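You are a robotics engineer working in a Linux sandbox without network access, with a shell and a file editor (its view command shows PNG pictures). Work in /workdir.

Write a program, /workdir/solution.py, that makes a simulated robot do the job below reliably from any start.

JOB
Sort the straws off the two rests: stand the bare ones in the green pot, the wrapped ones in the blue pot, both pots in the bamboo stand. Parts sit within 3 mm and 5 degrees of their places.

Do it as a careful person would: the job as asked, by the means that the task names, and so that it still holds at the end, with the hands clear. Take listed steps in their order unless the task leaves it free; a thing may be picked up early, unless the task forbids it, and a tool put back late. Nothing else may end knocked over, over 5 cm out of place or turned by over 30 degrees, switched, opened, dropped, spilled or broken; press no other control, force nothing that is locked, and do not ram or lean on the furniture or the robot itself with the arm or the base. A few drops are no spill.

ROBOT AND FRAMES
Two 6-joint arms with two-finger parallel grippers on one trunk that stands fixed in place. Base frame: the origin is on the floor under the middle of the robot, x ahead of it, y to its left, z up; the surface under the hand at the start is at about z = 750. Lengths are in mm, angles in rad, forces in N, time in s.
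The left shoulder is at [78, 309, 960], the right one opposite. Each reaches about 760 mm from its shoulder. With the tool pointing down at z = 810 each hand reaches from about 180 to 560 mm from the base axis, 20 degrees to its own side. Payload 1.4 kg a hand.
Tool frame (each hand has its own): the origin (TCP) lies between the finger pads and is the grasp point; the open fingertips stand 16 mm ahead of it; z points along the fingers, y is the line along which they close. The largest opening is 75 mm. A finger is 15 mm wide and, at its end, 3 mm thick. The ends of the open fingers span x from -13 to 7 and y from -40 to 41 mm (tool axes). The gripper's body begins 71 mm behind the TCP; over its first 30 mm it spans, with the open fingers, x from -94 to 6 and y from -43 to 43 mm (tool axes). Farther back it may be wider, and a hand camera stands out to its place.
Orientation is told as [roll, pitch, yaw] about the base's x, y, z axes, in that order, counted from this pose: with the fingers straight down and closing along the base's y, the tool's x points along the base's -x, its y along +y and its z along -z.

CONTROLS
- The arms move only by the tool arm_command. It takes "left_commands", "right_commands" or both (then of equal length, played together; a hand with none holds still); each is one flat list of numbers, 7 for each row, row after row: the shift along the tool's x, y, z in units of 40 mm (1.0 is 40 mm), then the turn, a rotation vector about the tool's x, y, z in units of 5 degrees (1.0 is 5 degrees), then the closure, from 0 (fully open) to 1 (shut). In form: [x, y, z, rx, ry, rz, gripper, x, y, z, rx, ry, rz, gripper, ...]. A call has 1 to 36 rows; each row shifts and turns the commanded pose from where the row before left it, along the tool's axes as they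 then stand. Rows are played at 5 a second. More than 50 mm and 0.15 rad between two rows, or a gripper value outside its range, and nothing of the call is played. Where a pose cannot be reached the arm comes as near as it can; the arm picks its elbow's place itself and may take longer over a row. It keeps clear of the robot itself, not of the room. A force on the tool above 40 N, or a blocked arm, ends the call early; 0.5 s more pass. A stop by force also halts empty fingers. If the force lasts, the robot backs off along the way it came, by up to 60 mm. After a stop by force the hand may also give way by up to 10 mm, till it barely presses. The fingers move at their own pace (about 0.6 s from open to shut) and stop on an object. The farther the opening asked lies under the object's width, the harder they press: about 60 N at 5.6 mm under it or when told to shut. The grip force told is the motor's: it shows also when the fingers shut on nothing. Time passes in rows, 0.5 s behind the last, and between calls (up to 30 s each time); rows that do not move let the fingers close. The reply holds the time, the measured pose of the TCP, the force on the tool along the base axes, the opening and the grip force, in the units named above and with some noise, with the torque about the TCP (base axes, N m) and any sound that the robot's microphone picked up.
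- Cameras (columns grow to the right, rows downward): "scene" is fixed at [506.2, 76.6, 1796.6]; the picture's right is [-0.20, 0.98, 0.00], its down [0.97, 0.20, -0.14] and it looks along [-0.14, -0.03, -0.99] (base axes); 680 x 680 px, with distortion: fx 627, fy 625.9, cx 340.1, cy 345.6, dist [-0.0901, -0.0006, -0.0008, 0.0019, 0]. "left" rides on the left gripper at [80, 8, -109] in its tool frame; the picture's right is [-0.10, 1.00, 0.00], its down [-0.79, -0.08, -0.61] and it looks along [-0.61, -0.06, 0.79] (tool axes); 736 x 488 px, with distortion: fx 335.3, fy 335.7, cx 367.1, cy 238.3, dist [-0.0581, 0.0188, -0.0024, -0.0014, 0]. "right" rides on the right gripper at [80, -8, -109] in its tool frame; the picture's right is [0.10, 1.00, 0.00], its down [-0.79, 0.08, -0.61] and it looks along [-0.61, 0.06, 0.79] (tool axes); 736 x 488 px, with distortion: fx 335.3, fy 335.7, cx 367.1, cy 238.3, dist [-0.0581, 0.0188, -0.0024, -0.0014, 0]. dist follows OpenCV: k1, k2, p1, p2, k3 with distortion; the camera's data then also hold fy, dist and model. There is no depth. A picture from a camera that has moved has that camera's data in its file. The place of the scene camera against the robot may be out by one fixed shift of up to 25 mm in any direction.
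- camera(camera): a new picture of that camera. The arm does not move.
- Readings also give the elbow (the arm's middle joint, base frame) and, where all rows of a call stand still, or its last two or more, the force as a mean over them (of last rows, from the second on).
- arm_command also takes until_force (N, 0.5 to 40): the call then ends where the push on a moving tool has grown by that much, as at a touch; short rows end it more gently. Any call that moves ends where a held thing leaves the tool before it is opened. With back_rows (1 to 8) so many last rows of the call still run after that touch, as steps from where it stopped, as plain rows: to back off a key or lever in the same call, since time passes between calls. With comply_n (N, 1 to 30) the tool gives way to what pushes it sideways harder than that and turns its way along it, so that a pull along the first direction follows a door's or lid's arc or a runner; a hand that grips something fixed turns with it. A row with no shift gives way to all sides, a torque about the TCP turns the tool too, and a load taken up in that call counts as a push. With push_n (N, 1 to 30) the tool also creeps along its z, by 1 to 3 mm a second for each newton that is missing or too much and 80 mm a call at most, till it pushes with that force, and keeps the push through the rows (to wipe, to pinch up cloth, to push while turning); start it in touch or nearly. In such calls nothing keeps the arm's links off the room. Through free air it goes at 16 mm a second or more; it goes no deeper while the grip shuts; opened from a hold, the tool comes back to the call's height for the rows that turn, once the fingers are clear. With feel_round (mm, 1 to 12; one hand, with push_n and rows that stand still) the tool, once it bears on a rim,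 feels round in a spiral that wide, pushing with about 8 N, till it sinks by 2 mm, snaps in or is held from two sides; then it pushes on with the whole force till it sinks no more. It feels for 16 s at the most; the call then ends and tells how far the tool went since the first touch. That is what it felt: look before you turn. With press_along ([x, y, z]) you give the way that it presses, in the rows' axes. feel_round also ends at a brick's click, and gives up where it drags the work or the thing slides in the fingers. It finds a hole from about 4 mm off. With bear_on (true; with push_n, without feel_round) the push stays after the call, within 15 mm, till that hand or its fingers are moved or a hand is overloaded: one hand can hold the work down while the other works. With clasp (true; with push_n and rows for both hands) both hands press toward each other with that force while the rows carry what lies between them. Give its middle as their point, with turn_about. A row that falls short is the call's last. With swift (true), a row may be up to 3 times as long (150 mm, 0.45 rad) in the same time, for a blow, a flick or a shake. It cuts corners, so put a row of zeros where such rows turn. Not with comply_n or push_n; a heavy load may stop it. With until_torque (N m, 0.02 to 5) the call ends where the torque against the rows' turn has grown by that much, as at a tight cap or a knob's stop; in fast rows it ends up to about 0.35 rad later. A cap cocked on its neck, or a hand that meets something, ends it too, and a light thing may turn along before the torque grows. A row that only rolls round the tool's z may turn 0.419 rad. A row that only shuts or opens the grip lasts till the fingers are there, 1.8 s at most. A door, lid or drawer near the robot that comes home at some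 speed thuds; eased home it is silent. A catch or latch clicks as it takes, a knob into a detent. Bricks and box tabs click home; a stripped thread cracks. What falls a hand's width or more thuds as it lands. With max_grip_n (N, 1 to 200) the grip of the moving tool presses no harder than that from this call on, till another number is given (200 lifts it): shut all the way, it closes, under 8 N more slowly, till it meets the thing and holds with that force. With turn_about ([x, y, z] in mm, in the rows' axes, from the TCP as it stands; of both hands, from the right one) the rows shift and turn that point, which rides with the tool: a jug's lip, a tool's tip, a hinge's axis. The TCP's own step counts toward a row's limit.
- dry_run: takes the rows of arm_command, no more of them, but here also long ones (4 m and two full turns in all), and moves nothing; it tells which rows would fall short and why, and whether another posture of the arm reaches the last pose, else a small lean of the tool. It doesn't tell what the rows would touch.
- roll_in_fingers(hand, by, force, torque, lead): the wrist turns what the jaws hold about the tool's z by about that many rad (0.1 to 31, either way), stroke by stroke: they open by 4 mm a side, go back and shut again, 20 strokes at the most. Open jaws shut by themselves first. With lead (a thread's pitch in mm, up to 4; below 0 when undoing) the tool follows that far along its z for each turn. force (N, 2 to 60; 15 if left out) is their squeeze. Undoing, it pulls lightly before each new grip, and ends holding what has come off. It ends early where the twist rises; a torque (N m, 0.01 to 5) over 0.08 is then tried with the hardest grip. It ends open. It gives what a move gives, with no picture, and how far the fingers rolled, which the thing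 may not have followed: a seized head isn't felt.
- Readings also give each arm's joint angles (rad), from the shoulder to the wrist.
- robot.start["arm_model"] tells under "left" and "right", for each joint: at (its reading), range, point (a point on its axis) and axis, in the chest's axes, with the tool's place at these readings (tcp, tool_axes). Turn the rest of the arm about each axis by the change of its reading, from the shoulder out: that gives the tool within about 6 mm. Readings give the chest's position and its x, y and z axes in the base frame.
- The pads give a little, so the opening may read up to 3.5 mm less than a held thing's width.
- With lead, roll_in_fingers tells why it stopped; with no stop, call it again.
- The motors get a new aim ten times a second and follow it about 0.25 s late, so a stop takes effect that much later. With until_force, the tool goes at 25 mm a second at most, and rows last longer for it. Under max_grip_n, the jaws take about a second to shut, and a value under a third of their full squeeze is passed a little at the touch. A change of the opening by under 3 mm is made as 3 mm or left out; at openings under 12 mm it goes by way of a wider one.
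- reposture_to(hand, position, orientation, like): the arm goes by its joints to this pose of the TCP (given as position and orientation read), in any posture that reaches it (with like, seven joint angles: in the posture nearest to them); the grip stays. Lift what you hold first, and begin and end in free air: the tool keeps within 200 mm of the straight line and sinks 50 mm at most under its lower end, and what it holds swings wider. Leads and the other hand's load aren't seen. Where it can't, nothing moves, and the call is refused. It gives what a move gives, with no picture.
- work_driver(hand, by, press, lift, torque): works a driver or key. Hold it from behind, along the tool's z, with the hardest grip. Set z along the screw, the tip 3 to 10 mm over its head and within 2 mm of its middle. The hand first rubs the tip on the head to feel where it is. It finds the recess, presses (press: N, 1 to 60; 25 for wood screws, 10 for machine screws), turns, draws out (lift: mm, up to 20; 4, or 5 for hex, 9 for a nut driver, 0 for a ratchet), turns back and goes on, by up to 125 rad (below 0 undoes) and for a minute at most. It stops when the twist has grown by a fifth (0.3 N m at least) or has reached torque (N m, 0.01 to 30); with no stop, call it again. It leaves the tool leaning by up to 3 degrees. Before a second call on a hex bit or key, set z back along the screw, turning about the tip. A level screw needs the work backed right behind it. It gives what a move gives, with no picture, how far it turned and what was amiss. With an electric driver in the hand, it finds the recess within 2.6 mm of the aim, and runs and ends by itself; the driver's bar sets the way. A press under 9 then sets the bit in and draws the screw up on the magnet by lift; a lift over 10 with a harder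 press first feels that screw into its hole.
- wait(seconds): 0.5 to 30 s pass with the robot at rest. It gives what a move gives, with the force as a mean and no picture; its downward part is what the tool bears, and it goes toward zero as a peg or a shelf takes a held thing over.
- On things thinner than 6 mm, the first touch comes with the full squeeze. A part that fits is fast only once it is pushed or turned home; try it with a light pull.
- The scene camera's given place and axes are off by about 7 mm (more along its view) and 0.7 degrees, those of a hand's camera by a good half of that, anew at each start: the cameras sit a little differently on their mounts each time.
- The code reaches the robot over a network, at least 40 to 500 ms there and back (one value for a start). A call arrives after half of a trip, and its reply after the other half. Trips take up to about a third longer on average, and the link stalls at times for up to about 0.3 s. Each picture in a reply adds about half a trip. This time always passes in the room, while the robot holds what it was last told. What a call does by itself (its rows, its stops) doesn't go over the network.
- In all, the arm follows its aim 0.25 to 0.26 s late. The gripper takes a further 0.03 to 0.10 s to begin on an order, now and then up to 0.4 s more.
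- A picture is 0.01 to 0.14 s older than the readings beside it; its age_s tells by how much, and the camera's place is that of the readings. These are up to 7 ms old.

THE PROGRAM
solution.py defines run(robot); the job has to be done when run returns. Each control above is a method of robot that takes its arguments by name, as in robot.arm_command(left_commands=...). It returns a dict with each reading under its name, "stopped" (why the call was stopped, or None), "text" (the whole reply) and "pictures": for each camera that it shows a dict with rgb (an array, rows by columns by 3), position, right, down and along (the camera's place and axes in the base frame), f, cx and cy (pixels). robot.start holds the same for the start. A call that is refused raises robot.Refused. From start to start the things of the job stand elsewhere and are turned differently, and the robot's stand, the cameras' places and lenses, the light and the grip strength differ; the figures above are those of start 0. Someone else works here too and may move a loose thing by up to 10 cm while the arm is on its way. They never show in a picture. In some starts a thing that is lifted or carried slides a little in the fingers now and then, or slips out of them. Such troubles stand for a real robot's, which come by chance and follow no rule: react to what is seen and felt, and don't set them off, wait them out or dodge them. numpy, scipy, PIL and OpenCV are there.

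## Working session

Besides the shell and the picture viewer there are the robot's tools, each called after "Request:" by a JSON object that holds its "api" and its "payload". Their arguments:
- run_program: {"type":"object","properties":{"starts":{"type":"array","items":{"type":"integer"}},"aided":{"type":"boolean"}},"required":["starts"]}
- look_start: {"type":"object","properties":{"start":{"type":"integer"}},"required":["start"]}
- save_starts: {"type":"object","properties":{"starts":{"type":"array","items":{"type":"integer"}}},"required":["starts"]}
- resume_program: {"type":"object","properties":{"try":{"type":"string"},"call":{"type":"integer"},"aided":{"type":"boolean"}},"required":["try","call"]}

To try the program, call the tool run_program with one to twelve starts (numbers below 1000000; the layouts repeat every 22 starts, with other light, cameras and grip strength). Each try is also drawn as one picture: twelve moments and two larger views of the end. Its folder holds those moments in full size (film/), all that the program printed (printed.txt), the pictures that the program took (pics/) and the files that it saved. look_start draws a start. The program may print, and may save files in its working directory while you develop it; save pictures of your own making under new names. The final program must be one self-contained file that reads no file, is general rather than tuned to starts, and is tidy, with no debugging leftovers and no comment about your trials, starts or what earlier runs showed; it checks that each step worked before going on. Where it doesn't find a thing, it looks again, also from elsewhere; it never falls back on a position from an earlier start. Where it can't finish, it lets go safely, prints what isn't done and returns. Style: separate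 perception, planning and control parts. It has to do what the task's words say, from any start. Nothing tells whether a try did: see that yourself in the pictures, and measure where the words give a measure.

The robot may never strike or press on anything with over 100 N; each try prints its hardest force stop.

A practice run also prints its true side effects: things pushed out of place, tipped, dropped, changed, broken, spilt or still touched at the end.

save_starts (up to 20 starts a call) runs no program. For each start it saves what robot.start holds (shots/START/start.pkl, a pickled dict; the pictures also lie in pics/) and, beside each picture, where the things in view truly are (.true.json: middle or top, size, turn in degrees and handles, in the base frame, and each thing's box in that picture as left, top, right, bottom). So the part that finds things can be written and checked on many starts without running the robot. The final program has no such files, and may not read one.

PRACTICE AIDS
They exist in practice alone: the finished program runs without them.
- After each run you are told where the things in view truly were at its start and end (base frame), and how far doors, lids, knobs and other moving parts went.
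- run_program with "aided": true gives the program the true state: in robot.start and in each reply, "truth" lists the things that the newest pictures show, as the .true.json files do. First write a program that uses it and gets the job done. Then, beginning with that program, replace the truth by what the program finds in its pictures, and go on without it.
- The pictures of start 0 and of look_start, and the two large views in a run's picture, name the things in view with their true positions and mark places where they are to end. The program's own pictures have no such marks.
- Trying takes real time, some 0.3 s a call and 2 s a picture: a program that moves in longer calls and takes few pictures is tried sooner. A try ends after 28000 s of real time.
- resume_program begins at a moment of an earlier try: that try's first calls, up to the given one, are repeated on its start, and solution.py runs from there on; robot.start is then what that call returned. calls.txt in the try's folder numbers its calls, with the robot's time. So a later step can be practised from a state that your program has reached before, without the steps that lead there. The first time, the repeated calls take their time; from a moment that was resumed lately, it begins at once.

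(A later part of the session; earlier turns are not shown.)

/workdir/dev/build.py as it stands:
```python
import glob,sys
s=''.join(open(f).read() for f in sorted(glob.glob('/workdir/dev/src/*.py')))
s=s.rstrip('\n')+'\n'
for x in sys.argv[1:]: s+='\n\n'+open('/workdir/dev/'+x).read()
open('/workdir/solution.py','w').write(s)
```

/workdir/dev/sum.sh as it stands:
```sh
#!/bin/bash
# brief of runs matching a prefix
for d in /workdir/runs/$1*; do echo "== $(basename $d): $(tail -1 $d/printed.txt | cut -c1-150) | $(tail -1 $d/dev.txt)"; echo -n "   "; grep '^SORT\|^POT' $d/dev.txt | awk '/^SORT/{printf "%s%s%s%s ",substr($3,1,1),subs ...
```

```bash
cd /workdir/dev; ./sum.sh 067; ./sum.sh 066 30; cat peek.py; tail -3 ../runs/067_start5034/calls.txt | cut -c1-200
```

```text
== 067_start5027: Done. | cpu 177 calls 522
   Pgr lb44 lb44 lb44 lb56 rb86R rb86 rb86R rb62 rb86R rb62 lw62 lw44R rw68R rw62 rw68R rw62 rw68R rw62 Pgr Pbl 
 placed [-0.1 0.6 0.3]; placed [-0. 0.2 0.3]; placed [1.8 0.3 0.4];
== 067_start5028: Done. | cpu 132 calls 435
   lb38 lb38 lb38 lb38 rb38 rb38 rb38 rw44 rw44 rw56 lw38 lw38 Pgr Pgr Pbl 
 placed [-0.7 -2.5 0.3]; placed [-0.2 -1.1 0.3]; placed [ 0.7 -0.1 0.4];
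== 067_start5029: Done. | cpu 149 calls 495
   Pgr lb56 lb50 lb50 lb56 rb56R rb56 rb56R rb56 rb56R rb56 lw62 lw62 rw56 rw62R rw62 rw62R rw62 Pgr Pbl 
 placed [ 0.5 0.4 -0.1]; placed [ 0.2 -0.5 0.3]; placed [0.6 0.9 1. ];
== 067_start5030: Done. | cpu 103 calls 371
   rb38 rb38 rb38 lb38 lb38 lb38 lb44 lw44 lw44 rw38 rw38 rw44 Pgr Pbl 
 placed [ 0.2 -1.3 0.4]; placed [ 0.8 -0.1 0.3];
== 067_start5031: Done. | cpu 101 calls 370
   rb38 rb38 rb38 lb38 lb38 lb38 lb38 lw44 lw44 rw44 rw44 rw44 Pgr Pbl 
 placed [ 0.9 -0. 0.2]; placed [ 1.3 -0.4 0.3];
== 067_start5032: Done. | cpu 119 calls 397
   rb38 rb38 rb38 lb38 lb38 lb38 lb38 lw44 lw44 rw38 rw38 rw44R rw44 Pgr Pbl 
 placed [-0.1 -0.1 0.6]; placed [ 0.2 -0.6 0.5];
== 067_start5033: Done. | cpu 130 calls 446
   rb38 rb38 rb44 lb56 lb56 lb56 lb50R lb50 lw68 rw44 rw44 rw44R rw44 lw56R lw56 Pgr Pbl 
 placed [-0. -0.3 0.2]; placed [-0.4 1. 0.2];
== 067_start5034: Done. | cpu 179 calls 502
   Pbr Pbr Pgr rb38 rb38 rb38 lb38 lb38 lb38 lb44 lw50 lw56 rw44 rw44 rw44 Pgr Pbl 
TROUBLE 62 the green pot is not where it was;TROUBLE 70 the green pot is not where it was; stray 83 bare straw [ 496.2 -103.9 781.1] False ; placed [-0.8 0.6 0.7]; placed [-0.3 0.4 0.2]; placed [-0.2 0.4 0.8]; placed [-0.2 1.8 0.9];
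== 067_start5035: Done. | cpu 108 calls 374
   rb38 rb38 rb38 lb38 lb38 lb38 lb38 lw38 lw38 rw38 rw38 rw38 Pgr Pbl 
 placed [-1.3 -1.3 0.3]; placed [ 0.9 -0.1 0.2];
== 067_start5036: Done. | cpu 107 calls 395
   Pgr lb38 lb44 lb50 lb56 rb38 rb38 rb44 rw50 rw50 rw62 lw50 lw62 Pgr Pbl 
 placed [-0.3 0.4 0.2]; placed [ 0.7 -0.4 0.2]; placed [-0.5 0. 0.1];
== 067_start5037: Done. | cpu 104 calls 396
   lb38 lb38 lb38 lb44 rb44 rb44 rb44 rw56 rw56 rw56 lw44 lw50 Pgr Pbl 
 placed [-0.8 -0.4 0.5]; placed [-1.1 -0.7 0.5];
== 066_start5016: Done. | cpu 94 calls 398
   lb38 lb38 lb38 lb38 rb38 rb38 rb38 rw44 rw44 rw56 lw38 lw38 Pgr Pbl 
 placed [-0.7 -1.2 0.4]; placed [-0.1 0.8 0.2];
== 066_start5017: Done. | cpu 100 calls 411
   lb38 lb38 lb38 lb38 rb38 rb38 rb44 rw50 rw56 rw62 lw38 lw62 lw44 Pgr Pbl 
 placed [-0.5 -1.7 0.3]; placed [1.4 0.8 0.2];
== 066_start5018: Done. | cpu 107 calls 372
   lb38 lb38 lb38 lb38 rb38 rb38 rb38 rw44 rw44 rw56 lw38 lw38 Pgr Pbl 
 placed [0.9 0.4 0.1]; placed [-0.6 0.4 0.5];
== 066_start5019: Done. | cpu 101 calls 382
   rb68 rb38 rb68 lb38 lb38 lb38 lb44 lw50 lw56 rw38 rw38 rw44 Pgr Pbl 
 placed [-0.7 0.3 0.3]; placed [0.8 0.9 0.2];
== 066_start5020: Done. | cpu 109 calls 372
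   lb38 lb38 lb38 lb38 rb38 rb38 rb38 rw38 rw38 rw44 lw38 lw38 Pgr Pbl 
 placed [ 0.3 -0.4 0.2]; placed [-0.4 0.3 0.1];
== 066_start5021: Done. | cpu 107 calls 393
   rb38 rb38 rb38 lb56 lb50 lb56 lb56 lw62 rw50 rw50 rw50 lw56R lw56 Pgr Pbl 
 placed [-1.5 -0.8 0.9]; placed [ 0.4 -0.1 0.3];
== 066_start5022: Done. | cpu 134 calls 505
   Pbr Pgr lb44 lb50 lb50 lb56 rb38 rb44 rb44R rb44 rw44 rw62 lw50 lw62 rw44R rw44 Pgr Pbl 
 placed [-0.1 -0.3 1.1]; placed [0.1 1.1 0.6]; placed [ 0.9 -0.9 0.2]; placed [-0.4 -0.6 0.4];
== 066_start5023: Done. | cpu 127 calls 445
   lb38 lb38 lb38 rb38 rb38 rb38 lb44R lb44 lw38 rw44 rw44 rw44 lw44R lw44 Pgr Pbl 
 placed [-0.4 -0.3 0.5]; placed [-0.9 0.9 0.4];
== 066_start5024: Done. | cpu 99 calls 409
   rb38 rb38 rb38 lb50 lb50 lb50 lb50 lw56 lw56 rw50 rw50 rw56 Pgr Pbl 
 placed [-0. -0.8 0.3]; placed [1. 0.7 0.3];
== 066_start5025: Done. | cpu 95 calls 365
   rb38 rb38 rb38 lb38 lb38 lb38 lb38 lw44 lw50 rw44 rw44 rw56 Pgr Pbl 
 placed [-0.5 0.8 0.2]; placed [-0.2 0.4 0.2];
== 066_start5026: Done. | cpu 393 calls 709
   Pbl lb56 Pgr Pbr lb56R lb56R lb56 lb56R lb56 lb56R lb56 rb74R rb74 rb74R rb74 rb74R rb74 lb56 lw56 lw62R lw62 rw80R rw80 rw80R rw80 rw80R Pbr Pgr rw110R rw110 
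 placed [-1.1 0.2 0.3];TROUBLE 74 the blue pot is not where it was; placed [-0.8 1.2 0.1]; placed [-1.1 -0.2 0.3];TROUBLE 564 a wrapped straw cannot be grasped;TROUBLE 567 a wrapped straw is out of reach;TROUBLE 568 a wrapped straw is out of reach;TROUBLE 569 a wrapped straw is out of reach;TROUBLE 570 a wrapped straw is out of reach; placed [-1.2 -0.6 0.1]; placed [0.9 0. 0.7];
def run(robot):
    P={}
    for n in ('scene','left','right'):
        r=robot.camera(camera=n);P.update(r['pictures'])
    st=dict(robot.start);st.update(r);st['pictures']=P
    class W:
        start=st;Refused=robot.Refused
        def __getattr__(s,n): return getattr(robot,n)
    c=Crew(W())
    for arm in c.arms.values():
        s=arm.hand.side
        for y,z,h,p in ((330,1060,-40,35),(250,1100,-60,20)):
            try: c.move(arm, tool_pose([380, s*y, z], s*h*DEG, p*DEG))
            except Trouble as t: print(t); continue
            r=robot.camera(camera=arm.name)
            print(arm.name,[(t['name'][:5],[round(x) for x in t['centre']]) for t in r['truth'] if 'bare' in t['name'] or 'green' in t['name']])
        c.park(arm)
500 994.8 s arm_command
501 1000.9 s arm_command
502 1001.0 s camera
```

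View /workdir/runs/067_start5034/film.png

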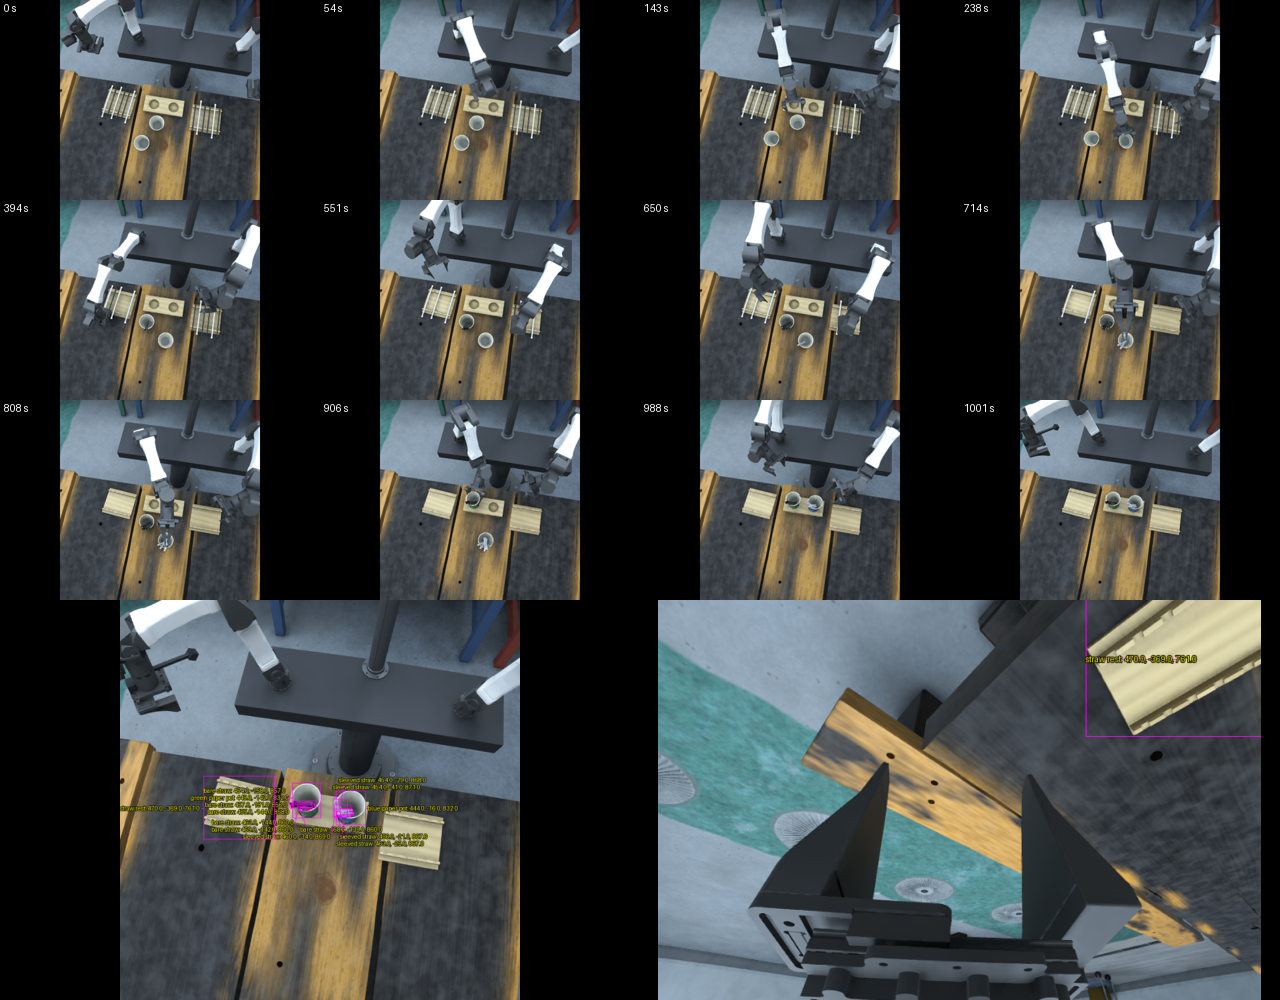

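```bash
cd /workdir/dev; python build.py peek.py; sed -n 1,60p ../runs/066_start5026/dev.txt | cut -c1-170; echo ...; sed -n 205,275p ../runs/066_start5026/dev.txt | cut -c1-170
```

```text
  found stand [477.9 -63.4 750. ]
  found pot [613.1 -79.9 750. ]
  found pot [706.4  53.2 750. ]
  found rest [515.1 205.2 750. ]
  found rest [ 549.2 -315.   750. ]
POT 33 blue pot left [715.   0. 750.]
  36 left blue_pot=1.00 
  38 left blue_pot=0.95 
  40 left blue_pot=0.98 
  shut 48 66.3 1.6
  cradle 49 66.3/1.6S 66.3/1.6 66.3/1.0 65.5
  56 right *blue_pot=1.00 stand=1.00 
  62 right *blue_pot=1.00 stand=1.00 
  65 right *blue_pot=1.00 stand=1.00 
   probe 68 left camera b=0.98
  68 left blue_pot=0.98 
  69 right blue_pot=1.00 
  placed [-1.1  0.2  0.3]
SORT 70 left bare straw drop 56  t=17
  73 left rest=1.00 bare_straw=1.00 blue_pot=0.13 
TROUBLE 74 the blue pot is not where it was
RECOVER 74
STOCK 74
  found blue pot [750.5 -77.3 750. ]
  cand True 0.0 [ 598. -250.]
  cand False 0.8 [672. -78.]
  stock 12 {False: 0, True: 0}
POT 77 green pot right [631.6 -12.  750. ]
  80 right green_pot=1.00 
  82 right green_pot=1.00 
  84 right green_pot=1.00 
  shut 90 66.3 2.7
  cradle 91 66.3/2.6S 66.3/2.7 66.3/1.7 65.5
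  98 left *green_pot=1.00 stand=0.97 
  102 left *green_pot=0.90 stand=0.99 
  107 left stand=0.99 *green_pot=1.00 
   probe 110 right camera g=1.00
  110 right green_pot=1.00 
  111 left green_pot=1.00 
  placed [-0.8  1.2  0.1]
POT 112 blue pot right [ 607.4 -132.   750. ]
  115 right blue_pot=1.00 
  117 right blue_pot=1.00 
  119 right blue_pot=1.00 
  shut 126 66.3 1.2
  cradle 127 66.3/1.6S 66.3/1.2 66.3/2.2 66.0
  133 left stand=0.87 bare_straw=0.43 bare_straw=0.00 *blue_pot=1.00 
  139 left stand=0.87 bare_straw=0.43 bare_straw=0.00 *blue_pot=1.00 
  144 left stand=0.87 bare_straw=0.43 *blue_pot=0.92 
   probe 147 right camera b=1.00
  147 right bare_straw=0.00 bare_straw=0.00 blue_pot=1.00 
  148 left bare_straw=0.38 blue_pot=0.94 
  placed [-1.1 -0.2  0.3]
SORT 149 left bare straw drop 56 relay t=47
  152 left rest=1.00 bare_straw=0.94 
  shut 158 6.5 7.7
  161 left rest=1.00 *bare_straw=1.00 lean 16.0 
SORT 166 left bare straw drop 56 relay t=58
  168 left rest=1.00 bare_straw=0.89 
  shut 172 6.2 21.8
...
RECOVER 568
STOCK 568
  cand True 0.0 [ 610. -258.]
  cand False 0.6 [ 870. -320.]
  stock 1 {False: 0, True: 0}
TROUBLE 569 a wrapped straw is out of reach
RECOVER 569
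RECOVER 569
STOCK 569
  cand True 0.0 [ 614. -258.]
  cand False 0.7 [ 838. -612.]
  stock 1 {False: 0, True: 0}
TROUBLE 570 a wrapped straw is out of reach
RECOVER 570
RECOVER 570
STOCK 570
  cand True 0.0 [ 610. -144.]
  cand False 0.7 [ 552. -424.]
  stock 1 {False: 0, True: 0}
POT 571 blue pot right [499.4 -18.1 758. ]
   probe 574 scene g=0.94 b=0.88
   probe 576 scene g=0.94 b=0.88
   probe 578 scene g=0.94 b=0.90
  580 right blue_pot=1.00 
  582 right blue_pot=1.00 
  584 right blue_pot=1.00 
  shut 592 66.7 2.2
  shut 596 67.3 1.8
  cradle 597 67.3/1.6S 67.3/1.8 67.3/1.8 65.5
  604 left *blue_pot=0.81 stand=1.00 
  607 left stand=1.00 *blue_pot=0.96 
  610 left stand=1.00 *blue_pot=0.93 
  613 left stand=1.00 *blue_pot=0.93 
   probe 616 right camera b=0.97
  616 right blue_pot=0.97 
  617 left blue_pot=0.90 
  placed [-1.2 -0.6  0.1]
POT 618 green pot right [ 499.2 -142.8  758. ]
   probe 621 scene g=0.94 b=0.97
  623 right green_pot=1.00 
  625 right green_pot=1.00 
  627 right stand=0.42 green_pot=0.93 
  shut 634 66.7 3.2
  shut 638 67.6 1.6
  shut 642 67.3 1.4
  cradle 643 67.3/1.8S 67.3/1.4 67.3/1.6 66.0
  650 left *green_pot=0.66 stand=0.97 
  653 left stand=0.97 *green_pot=0.63 
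  658 left stand=0.96 *green_pot=0.76 
  661 left stand=0.96 *green_pot=0.64 
   probe 664 right camera g=1.00
  664 right green_pot=1.00 
  665 left green_pot=0.73 
  placed [0.9 0.  0.7]
STOCK 666
  cand True 0.0 [ 508. -182.]
  cand False 0.7 [ 384. -418.]
  stock 1 {False: 0, True: 0}
SORT 669 right wrapped straw drop 110 relay t=356
   probe 672 scene b=1.00 g=0.90
   probe 674 scene b=1.00 g=0.90
  676 right rest=1.00 wrapped_straw=1.00 
  shut 680 6.5 32.5
  683 right rest=1.00 *wrapped_straw=1.00 lean 35.5 
SORT 687 right wrapped straw drop 110  t=376
  689 right rest=1.00 wrapped_straw=1.00 
  shut 693 6.5 40.3
  698 left *wrapped_straw=0.77 blue_pot=0.97 lean 10.7  
   probe 700 scene b=0.96 g=0.81
  703 left *wrapped_straw=0.80 blue_pot=0.97 lean 10.1  
STOCK 705
```

Request:
{"api": "resume_program", "payload": {"try": "067_start5034", "call": 502, "aided": true}}

```text
start 5034: the program ran to its end; ended at 1023 s after 9 calls; force stops 0; side effects: none; picture: runs/068_start5034/film.png
truly, at the start (base frame, mm): green paper pot middle [695.0, -161.0, 824.0], turned -153.0 degrees; bare straw middle [489.0, 180.0, 771.0], turned -91.0 degrees; bare straw middle [484.0, 273.0, 771.0], turned -91.0 degrees; bare straw middle [467.0, -321.0, 771.0], turned -95.0 degrees; bare straw middle [459.0, -414.0, 771.0], turned -95.0 degrees; bare straw middle [477.0, 118.0, 771.0], turned -91.0 degrees; bare straw middle [474.0, -353.0, 771.0], turned -95.0 degrees; bare straw middle [475.0, 211.0, 771.0], turned -91.0 degrees; blue paper pot middle [575.0, -99.0, 824.0], turned 8.0 degrees; sleeved straw middle [489.0, 242.0, 772.0], turned -91.0 degrees; sleeved straw middle [471.0, -446.0, 772.0], turned -95.0 degrees; sleeved straw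 middle [481.0, 149.0, 772.0], turned -91.0 degrees; sleeved straw middle [484.0, -292.0, 772.0], turned -95.0 degrees; sleeved straw middle [472.0, -384.0, 772.0], turned -95.0 degrees; straw rest middle [483.0, 195.0, 761.0], turned -91.0 degrees; straw rest middle [470.0, -368.0, 761.0], turned -95.0 degrees
truly, at the end (base frame, mm): green paper pot middle [445.0, -142.0, 832.0], turned 158.0 degrees; bare straw middle [463.0, -144.0, 860.0], turned -173.0 degrees; bare straw middle [468.0, -135.0, 860.0], turned 166.0 degrees; bare straw middle [457.0, -151.0, 856.0], turned -129.0 degrees; bare straw middle [455.0, -144.0, 858.0], turned 170.0 degrees; bare straw middle [454.0, -158.0, 857.0], turned -116.0 degrees; bare straw middle [469.0, -142.0, 860.0], turned -177.0 degrees; blue paper pot middle [444.0, -16.0, 832.0], turned -15.0 degrees; sleeved straw middle [454.0, -41.0, 871.0], turned -143.0 degrees; sleeved straw middle [456.0, -21.0, 867.0], turned -108.0 degrees; sleeved straw middle [460.0, -34.0, 869.0], turned -156.0 degrees; sleeved straw middle [454.0, -29.0, 868.0], turned -108.0 degrees; sleeved straw middle [463.0, -25.0, 867.0], turned -115.0 degrees; straw rest middle [470.0, -369.0, 761.0], turned -95.0 degrees
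left [('green', [445, -142, 832]), ('bare ', [463, -144, 860]), ('bare ', [468, -135, 860]), ('bare ', [457, -151, 856]), ('bare ', [455, -144, 858]), ('bare ', [454, -158, 857]), ('bare ', [469, -142, 860])]
the left arm has no free way
right [('green', [445, -142, 832]), ('bare ', [463, -144, 860]), ('bare ', [468, -135, 860]), ('bare ', [467, -149, 861]), ('bare ', [457, -151, 856]), ('bare ', [455, -144, 858]), ('bare ', [454, -158, 857]), ('bare ', [469, -142, 860])]
the right arm has no free way
```

View /workdir/runs/066_start5026/film.png

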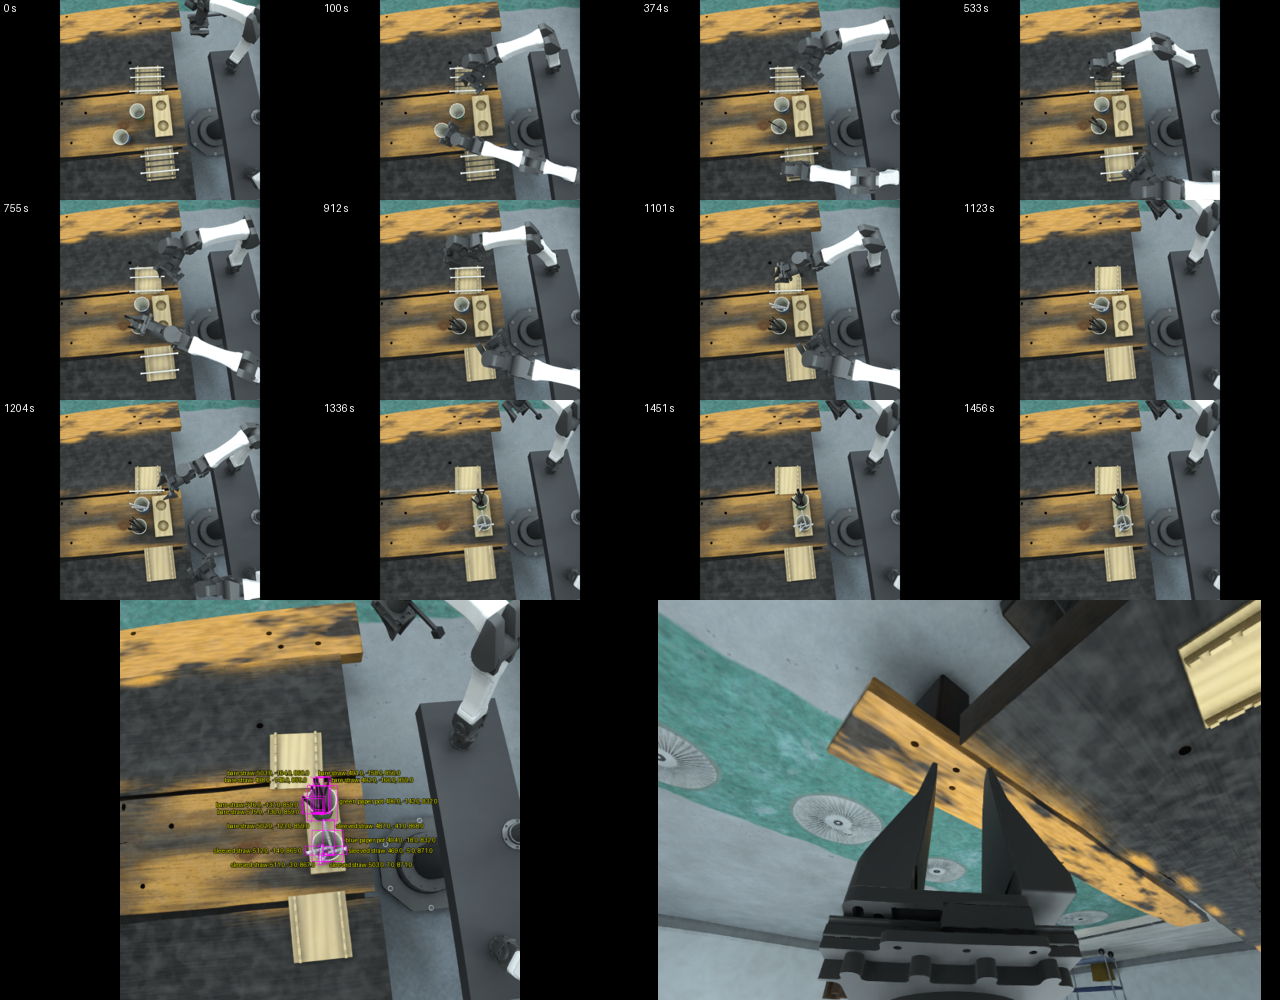

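```bash
cd /workdir/dev; cp -r src src_v11; python build.py; python chk.py; cp ../solution.py final_candidate2.py; cat src/1_geometry.py src/2_models.py
```

```text
unused ['run']
"""Sort straws into two pots and stand the pots in the bamboo stand.

The parts of the file, in order: geometry, models of the things, perception,
planning, control and the task. Lengths are in mm and angles in rad.
"""
import collections
import contextlib
import functools
import itertools

import cv2
import numpy as np
from scipy.ndimage import gaussian_filter1d, map_coordinates, maximum_filter1d
from scipy.spatial import ConvexHull
from scipy.spatial.transform import Rotation

# ============================================================================
# Geometry: poses, convex shapes and the arms' kinematics
# ============================================================================

TABLE = 750.0
DEG = np.pi / 180
UP = np.array([0.0, 0.0, 1.0])
HANDS = ("left", "right")
SIDE = {"left": 1, "right": -1}
TOOL_DOWN = np.diag([-1.0, 1.0, -1.0, 1.0])
FULL_OPENING = 75.0
JOINT_LOW = np.array([-2.583, -1.536, 0.52, -1.536, 0.035, -2.059])  # the elbow stays a little bent
JOINT_HIGH = np.array([3.019, 2.059, 3.054, 1.536, 3.107, 2.059])


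def unit(vector):
    return vector / (np.linalg.norm(vector, axis=-1, keepdims=True) + 1e-12)


def shift(x=0.0, y=0.0, z=0.0):
    pose = np.eye(4)
    pose[:3, 3] = x, y, z
    return pose


def turn(axis, angle):
    i, j = {"x": (1, 2), "y": (2, 0), "z": (0, 1)}[axis]
    pose = np.eye(4)
    pose[i, i] = pose[j, j] = np.cos(angle)
    pose[j, i] = np.sin(angle)
    pose[i, j] = -pose[j, i]
    return pose


def inverse(pose):
    result = np.eye(4)
    result[:3, :3] = pose[:3, :3].T
    result[:3, 3] = -pose[:3, :3].T @ pose[:3, 3]
    return result


def apply(pose, points):
    return np.asarray(points, float) @ pose[:3, :3].T + pose[:3, 3]


def from_twist(twist):
    """The pose given by a rotation vector and a shift."""
    pose = shift(*twist[3:])
    pose[:3, :3] = Rotation.from_rotvec(twist[:3]).as_matrix()
    return pose


def to_twist(pose):
    return np.r_[Rotation.from_matrix(pose[:3, :3]).as_rotvec(), pose[:3, 3]]


def from_axes(axes, origin):
    pose = shift(*origin)
    pose[:3, :3] = Rotation.from_matrix(np.transpose(axes)).as_matrix()
    return pose


def between(first, second, share):
    return first @ from_twist(to_twist(inverse(first) @ second) * share)


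def tool_pose(point, heading, pitch):
    """Fingers down at pitch 0, level along the heading at a quarter turn."""
    return shift(*point) @ turn("z", heading) @ turn("y", -pitch) @ TOOL_DOWN


def bearing(vector):
    return np.arctan2(vector[1], vector[0])


def box(xs, ys, zs):
    return np.array(list(itertools.product(xs, ys, zs)), float)


def ring(radius, height, angles):
    return np.stack([radius * np.cos(angles), radius * np.sin(angles), np.full(len(angles), height)], 1)


def rings(*levels):
    """Corners of a round shape about z, from (radius, height) pairs."""
    return np.vstack([ring(radius, height, np.arange(16) * np.pi / 8) for radius, height in levels])


class Convex:
    """A convex solid, kept as its corners and its bounding planes."""

    def __init__(self, corners):
        self.corners = np.asarray(corners, float)
        self.planes = np.unique(ConvexHull(self.corners).equations.round(5), axis=0)

    def heights(self, points):
        return points @ self.planes[:, :3].T + self.planes[:, 3]

    def distance(self, points):
        """Never more than the true distance; negative inside."""
        return self.heights(points).max(-1)

    def blocks(self, points, eye, margin):
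        """Which lines of sight from the eye to the points cross the solid, grown by the margin."""
        start = self.heights(eye) - margin
        slope = self.heights(points) - margin - start
        crossing = -start / np.where(abs(slope) < 1e-9, 1e-9, slope)
        enter = np.where(slope < 0, crossing, 0).max(-1)
        leave = np.where(slope >= 0, crossing, 1).min(-1)
        return np.maximum(enter, 0) < np.minimum(leave, 1)


# What the readings miss, with its spread: joint offsets, place and tilt of the arm's base,
# sag of three joints, link lengths, and a remainder at the tool that changes with the posture.
OFFSET, BASE, SAG, LINK, REMAINDER = slice(0, 6), slice(6, 11), slice(11, 14), slice(14, 17), slice(17, 23)
ERROR_SPREAD = np.r_[np.array([0.5, 1.5, 3.5, 2.0, 1.2, 2.5]) * DEG, 12, 5, 5, 0.3 * DEG, 0.7 * DEG,
                     np.array([0.7, 0.7, 0.5]) * DEG, 1.5, 1.5, 1.5, np.full(3, 0.15 * DEG), np.full(3, 0.6)]
NO_ERROR = np.zeros(len(ERROR_SPREAD))


def arm_base(side):
    return np.array([60.0, 300.0 * side, 960.0])


def arm_frames(side, joints, error=NO_ERROR):
    """Frames of the shoulder, the elbow, the wrist and the tool."""
    levers = np.sin(np.cumsum(joints[1:4]))
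    q = joints + error[OFFSET]
    q[1:4] += error[SAG] * levers
    base, link = error[BASE], error[LINK]
    shoulder = (shift(*(arm_base(side) + base[:3])) @ turn("x", base[3]) @ turn("y", base[4])
                @ turn("z", -side * q[0]) @ shift(20) @ turn("y", q[1]))
    elbow = shoulder @ shift(z=264 + link[0]) @ turn("y", q[2] - np.pi / 2)
    wrist = elbow @ shift(245 + link[1], 0, 60) @ turn("y", q[3] - np.pi / 2)
    tool = (wrist @ shift(z=-74) @ turn("x", side * (q[4] - np.pi / 2)) @ turn("z", side * q[5])
            @ shift(-44, 0, link[2] - 166.3) @ TOOL_DOWN)
    if error[REMAINDER].any():
        tool = tool @ from_twist(error[REMAINDER])
    return shoulder, elbow, wrist, tool


def ideal_joints(side, pose):
    """Joint angles of an arm without errors for a tool pose, or None beyond its reach."""
    centre = apply(pose, [-44, 0, -166.3]) - arm_base(side)
    azimuth = bearing(centre)
    wrist = turn("z", -azimuth) @ pose @ TOOL_DOWN
    pitch = np.arctan2(wrist[0, 2], wrist[2, 2])
    out = np.hypot(centre[0], centre[1]) - 20 + 74 * np.sin(pitch)
    rise = centre[2] + 74 * np.cos(pitch)
    upper, fore, span = 264.0, np.hypot(245, 60), np.hypot(out, rise)
    if not 50 < span < upper + fore:
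        return None
    shoulder = np.arctan2(out, rise) - np.arccos((upper ** 2 + span ** 2 - fore ** 2) / (2 * upper * span))
    elbow = np.arccos((span ** 2 - upper ** 2 - fore ** 2) / (2 * upper * fore)) + np.arctan2(60, 245)
    return np.array([-side * azimuth, shoulder, elbow, pitch + np.pi - shoulder - elbow,
                     np.pi / 2 - side * np.arcsin(np.clip(wrist[1, 2], -1, 1)),
                     side * np.arctan2(wrist[1, 0], wrist[1, 1])])


def solve_joints(side, pose, error, margin=0.06):
    """Joint readings at which the tool truly has the pose, or None outside the joints' range."""
    aim = shift(*-error[BASE][:3]) @ pose
    for _ in range(3):
        joints = ideal_joints(side, aim)
        if joints is None:
            return None
        joints = joints - error[OFFSET]
        aim = pose @ inverse(arm_frames(side, joints, error)[3]) @ aim
    inside = (joints > JOINT_LOW + margin).all() and (joints < JOINT_HIGH - margin).all()
    return joints if inside else None


# ============================================================================
# Models of the things: their solids, and the edges that they show in a picture
# ============================================================================

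GREY, WHITE, GREEN, BLUE, EITHER = range(5)  # picture channels for edges; in the last, either side may be the brighter


def edge_rows(points, tangents, brighter, channel):
    """One row for each edge point: place, direction, way to the brighter side, channel."""
    columns = [np.broadcast_to(column, points.shape) for column in (points, tangents, brighter)]
    return np.hstack(columns + [np.full((len(points), 1), channel)])


def line_edge(start, end, count, brighter, channel=GREY):
    start, end = np.array(start, float), np.array(end, float)
    points = start + (np.arange(count)[:, None] + 0.5) / count * (end - start)
    return edge_rows(points, unit(end - start), np.array(brighter, float), channel)


def arc_edge(centre, radius, angles, outward, upward, channel=GREY):
    out = ring(1.0, 0.0, angles)
    return edge_rows(centre + radius * out, np.cross(UP, out), outward * out + upward * UP, channel)


class Body:
    """Something rigid whose pose in its parent's frame is estimated."""

    size = 6
    parts = ()
    slack = 0.1  # how much thicker or thinner than its model it may look
    SURE = 0.85  # the share of its edges that the scene camera finds as long as it has not moved
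    PATTERN_BLUR = 1  # the width in pixels of the median that wipes fine detail from a view before its pattern is sought
    NEAR_MISSES = ()  # shifts along its x at which many of its edges would seem to fit as well

    def __init__(self, name, state, parent=None):
        self.name, self.state, self.parent = name, state, parent

    @property
    def pose(self):
        return self.state if self.parent is None else self.parent.pose @ self.state

    @property
    def place(self):
        return self.pose[:3, 3]

    @property
    def axis(self):
        return self.pose[:3, 2]

    def lineage(self):
        return [self] + ([] if self.parent is None else self.parent.lineage())

    def moved(self, state, step):
        pose = shift(*(state[:3, 3] + step[3:]))
        pose[:3, :3] = Rotation.from_rotvec(step[:3]).as_matrix() @ state[:3, :3]
        return pose

    def motion(self):
        """The body's turn and shift, along the world's axes, for a unit step of each of its unknowns."""
        return np.eye(6) if self.parent is None else np.kron(np.eye(2), self.parent.pose[:3, :3])

    def edges(self, eye):
        return np.zeros((0, 10))

    def distance(self, points):
        local = apply(inverse(self.pose), points)
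        return np.min([part.distance(local) for part in self.parts], axis=0)


class Stand(Body):
    """The bamboo block; x runs along it."""

    HALF_LENGTH, HALF_WIDTH, HEIGHT = 124.9, 51.8, 30.0
    HOLE_OFFSET, HOLE_RADIUS, HOLE_FLOOR = 62.4, 32.4, 8.0
    PATTERN_HEIGHT, PATTERN_TURNS = HEIGHT, np.arange(0, 180, 4) * DEG
    parts = (Convex(box((-HALF_LENGTH, HALF_LENGTH), (-HALF_WIDTH, HALF_WIDTH), (0, HEIGHT))),)

    def holes(self):
        """Middles of the two holes' floors, from right to left."""
        holes = apply(self.pose, [[way * self.HOLE_OFFSET, 0, self.HOLE_FLOOR] for way in (-1, 1)])
        return holes[np.argsort(holes[:, 1])]

    def edges(self, eye):
        x, y, z = self.HALF_LENGTH, self.HALF_WIDTH, self.HEIGHT
        rows = []
        for way in (-1, 1):
            rows += [line_edge([5 - x, way * y, z], [x - 5, way * y, z], 24, [0, -way, 0]),
                     line_edge([way * x, 5 - y, z], [way * x, y - 5, z], 12, [-way, 0, 0]),
                     arc_edge([way * self.HOLE_OFFSET, 0, z], self.HOLE_RADIUS, np.arange(24) * np.pi / 12, 1, 0)]
        return np.vstack(rows)

    @classmethod
    def pattern(cls, x, y):
        """Brightness from above, and where it counts."""
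        outside = np.maximum(abs(x) - cls.HALF_LENGTH, abs(y) - cls.HALF_WIDTH)
        hole = np.hypot(abs(x) - cls.HOLE_OFFSET, y) < cls.HOLE_RADIUS
        return (outside < 0) * (1 - 0.45 * hole), outside < 14


class Rest(Body):
    """A plate with two notched ribs; the straws lie along its y."""

    HALF_X, HALF_Y, PLATE = 94.9, 84.9, 5.7
    RIB_OFFSET, RIB_HALF, RIB_TOP = 65.0, 3.9, 22.0
    NOTCHES, STRAW_HEIGHT = 31.0 * (np.arange(6) - 2.5), 21.8
    PATTERN_HEIGHT, PATTERN_TURNS, PATTERN_BLUR = 8.0, np.arange(0, 180, 4) * DEG, 13
    NEAR_MISSES = (16, -16, 31, -31, 8, -8, 23, -23)
    parts = (Convex(box((-HALF_X, HALF_X), (-HALF_Y, HALF_Y), (0, PLATE))),
             Convex(box((-HALF_X, HALF_X), (RIB_OFFSET - RIB_HALF, RIB_OFFSET + RIB_HALF), (0, RIB_TOP))),
             Convex(box((-HALF_X, HALF_X), (-RIB_OFFSET - RIB_HALF, RIB_HALF - RIB_OFFSET), (0, RIB_TOP))))

    def notch_pose(self, notch, drawn=0.0):
        """The pose in the rest of a straw that lies in that notch, shifted along itself."""
        return shift(notch, drawn, self.STRAW_HEIGHT) @ turn("x", np.pi / 2)

    def edges(self, eye):
        x, y, z = self.HALF_X, self.HALF_Y, self.PLATE
        rows = []
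        for way in (-1, 1):
            if way * eye[0] < x:
                rows.append(line_edge([way * x, -50, z], [way * x, 50, z], 10, [-way, 0, 0]))
            if way * eye[1] < y + 0.3 * eye[2]:
                rows.append(line_edge([8 - x, way * y, z], [x - 8, way * y, z], 22, [0, -way, 0]))
            for tooth, flank in itertools.product(self.NOTCHES[1:] - 15.5, (-1, 1)):
                rib = way * self.RIB_OFFSET + flank * self.RIB_HALF
                rows.append(line_edge([tooth - 7, rib, self.RIB_TOP], [tooth + 7, rib, self.RIB_TOP], 2, [0, -flank, 0]))
        points = np.vstack(rows)
        shaded = self.parts[1].blocks(points[:, :3], eye, 1.5) | self.parts[2].blocks(points[:, :3], eye, 1.5)
        return points[~shaded | (points[:, 2] > z)]

    @classmethod
    def pattern(cls, x, y):
        outside = np.maximum(abs(x) - cls.HALF_X, abs(y) - cls.HALF_Y)
        return outside < 0, outside < 24


class Pot(Body):
    """A tapered paper pot; its origin is the middle of its foot."""

    FOOT_RADIUS, TOP_RADIUS, RIM_RADIUS, HEIGHT, FLOOR = 28.06, 40.2, 41.2, 148.4, 4.0
    BAND, SURE = (9.4, 135.7), 0.5
    PATTERN_HEIGHT, PATTERN_TURNS = HEIGHT, (0.0,)
    parts = (Convex(rings((FOOT_RADIUS, 0), (RIM_RADIUS, HEIGHT))),)

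    def __init__(self, name, state, parent=None):
        super().__init__(name, state, parent)
        self.colour, self.straws = None, []
        self.tried, self.sets = False, 0
        self.squeeze = 1.0  # how far a grip flattens it along its y

    @property
    def slack(self):
        return 0.3 if self.parent is None else 1.5

    @classmethod
    def radius(cls, height):
        return cls.FOOT_RADIUS + (cls.TOP_RADIUS - cls.FOOT_RADIUS) * height / cls.HEIGHT

    def edges(self, eye):
        scale = np.array([1, self.squeeze, 1])
        eye = eye / scale
        facing, ratio = bearing(eye), self.radius(eye[2]) / np.hypot(eye[0], eye[1])
        rows = [np.zeros((0, 10))]
        if self.colour is not None and ratio < 0.7:
            half, count = np.arccos(ratio), min(int(18 * np.hypot(*unit(eye)[:2])), 14)
            for out in ring(1.0, 0.0, facing + np.array([-half, half])):
                low, high = (out * self.radius(z) + z * UP for z in (15, 128))
                rows.append(line_edge(low, high, count, -out, self.colour))
            angles = facing + np.linspace(-0.7, 0.7, 10) * half
            for height, upward in zip(self.BAND, (1, -1)):
                if abs(eye[2] - height) < 2 * np.hypot(eye[0], eye[1]):
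                    rows.append(arc_edge(height * UP, self.radius(height), angles, 0, upward, self.colour))
        if eye[2] > self.HEIGHT + 30:
            angles = facing + np.pi + np.linspace(-1, 1, 32) * (1.3 if eye[2] < 600 else 3.04)
            rows.append(arc_edge(self.HEIGHT * UP, self.RIM_RADIUS, angles, -1, 0, WHITE))
        return np.vstack(rows) * np.r_[scale, np.ones(7)]

    @classmethod
    def pattern(cls, x, y):
        outside = np.hypot(x, y) - cls.RIM_RADIUS
        return (outside < 0) * (1 + 0.5 * (outside > -5)), (outside < 12) & (outside > -18)


class Sheaf(Body):
    """The room that straws standing in a pot may take up above its rim."""

    def __init__(self, pot, *newcomers):
        super().__init__("sheaf", pot.pose)
        self.top = pot.FLOOR + max(2 * straw.half for straw in [*pot.straws, *newcomers])
        radius = pot.RIM_RADIUS + 0.36 * (self.top - pot.HEIGHT)
        self.parts = (Convex(rings((pot.RIM_RADIUS, pot.HEIGHT), (radius, self.top - 12), (radius - 8, self.top))),)


class Straw(Body):
    """A bare (black) or wrapped (white) straw along its own z."""

    def __init__(self, wrapped, state, parent=None):
        super().__init__("wrapped straw" if wrapped else "bare straw", state, parent)
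        self.wrapped, self.tries = wrapped, 0
        # It is brighter or darker than its ground, and can be told from it at some least contrast.
        self.sign, self.channel, self.contrast = (1, WHITE, 25) if wrapped else (-1, GREY, 8)
        self.radius, self.half, self.slack = (3.9, 110.0, 0.6) if wrapped else (3.4, 100.0, 0.3)
        self.parts = (Convex(rings((self.radius, -self.half), (self.radius, self.half))),)

    def ends(self):
        return apply(self.pose, [-self.half * UP, self.half * UP])

    def beside(self, points, lengths=1.0):
        """Which points lie on the straw or in its shadow, if it were that many times as long."""
        local = apply(inverse(self.pose), points)
        return (np.hypot(local[..., 0], local[..., 1]) < 15) & (abs(local[..., 2]) < lengths * self.half)

    def edges(self, eye):
        across = unit(np.cross(UP, eye))
        reach = 56 if isinstance(self.parent, Rest) and not self.wrapped else self.half - 14
        count = int(reach / np.clip(np.linalg.norm(eye) / 80, 3, 5))
        channel = EITHER if self.wrapped and isinstance(self.parent, Hand) else self.channel  # white is dark against lamps
        return np.vstack([line_edge(out * self.radius - reach * UP, out * self.radius + reach * UP,
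                                    count, -self.sign * out, channel) for out in (across, -across)])


class Fingers(Body):
    """The outline of the fully open fingers, from which a hand camera's mount is measured."""

    # Stretches of one finger's outline (x, y beyond its pad, z), points on each, way to the background.
    OUTLINE = (((5.4, -0.2, 14.7), (5.8, 2.7, 15.4), 2, (0, 0, 1)),
               ((5.8, 2.7, 15.4), (5.9, 7.6, -12.0), 8, (0, 1, 0)),
               ((5.9, 7.6, -12.0), (6.0, 22.1, -46.9), 12, (0, 1, 0)),
               ((1.0, 0.1, 15.2), (-5.4, 0.1, 14.8), 2, (0, -1, 0)),
               ((-5.4, 0.1, 14.8), (-19.4, 0.2, -0.7), 8, (0, -1, 0)),
               ((-19.4, 0.2, -0.7), (-49.2, 2.4, -32.6), 8, (0, -1, 0)))

    def edges(self, eye):
        pad = np.array([0, FULL_OPENING / 2, 0])
        return np.vstack([line_edge((pad + start) * mirror, (pad + end) * mirror, count, mirror * way)
                          for start, end, count, way in self.OUTLINE
                          for mirror in np.array([[1, 1, 1], [1, -1, 1]])])


class Hand(Body):
    """A gripper on its arm; the unknowns are the errors of the arm's readings."""

    size = len(ERROR_SPREAD)
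    # One finger in two convex pieces (x, y beyond its pad, z).
    FINGER = (np.vstack([box((6.5, -8), (0, 3), (16,)), box((6.5, -31), (0, 8), (-12,))]),
              np.vstack([box((6.5, -31), (0, 8), (-12,)), box((6.5, -52), (0, 17), (-33,)),
                         box((6.5, -92), (0, 26), (-54, -66))]))
    BODY = Convex(box((8, -96), (-52, 52), (-55, -82)))
    MOTORS = Convex(box((-12, -76), (-32, 32), (-82, -200)))
    LENS = Convex(apply(shift(80, 0, -109) @ turn("y", -37.6 * DEG), box((-12, 12), (-21, 21), (-22, 1))))
    STALK = Convex(box((-12, 80), (-12, 12), (-124, -112)))
    UPPER_ARM = Convex(box((-40, 40), (-45, 45), (-30, 300)))
    FOREARM = Convex(box((-35, 285), (-45, 45), (-35, 100)))
    WRIST = Convex(box((-45, 45), (-45, 45), (-110, 35)))
    WRIST_MOTOR = Convex(box((30, 92), (-31, 31), (-105, -43)))

    def __init__(self, name):
        super().__init__(name, NO_ERROR)
        self.side, self.joints, self.opening, self.grip = SIDE[name], None, FULL_OPENING, 0.0

    @property
    def pose(self):
        return arm_frames(self.side, self.joints, self.state)[3]

    @property
    def parts(self):
        return self.fingers(self.opening) + [self.BODY, self.MOTORS, self.LENS, self.STALK]

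    @classmethod
    def fingers(cls, opening):
        return [Convex((piece + [0, opening / 2, 0]) * [1, way, 1]) for piece in cls.FINGER for way in (1, -1)]

    def links(self, joints):
        """The arm's links, each as a pose and a solid."""
        shoulder, elbow, wrist, _ = arm_frames(self.side, joints, self.state)
        return [(shoulder, self.UPPER_ARM), (elbow, self.FOREARM), (wrist, self.WRIST), (wrist, self.WRIST_MOTOR)]

    def moved(self, state, step):
        return state + step

    def motion(self):
        pose, steps = self.pose, np.diag(ERROR_SPREAD * 1e-3)
        twists = [to_twist(inverse(pose) @ arm_frames(self.side, self.joints, self.state + step)[3]) for step in steps]
        return np.kron(np.eye(2), pose[:3, :3]) @ np.transpose(twists) / np.diag(steps)
```

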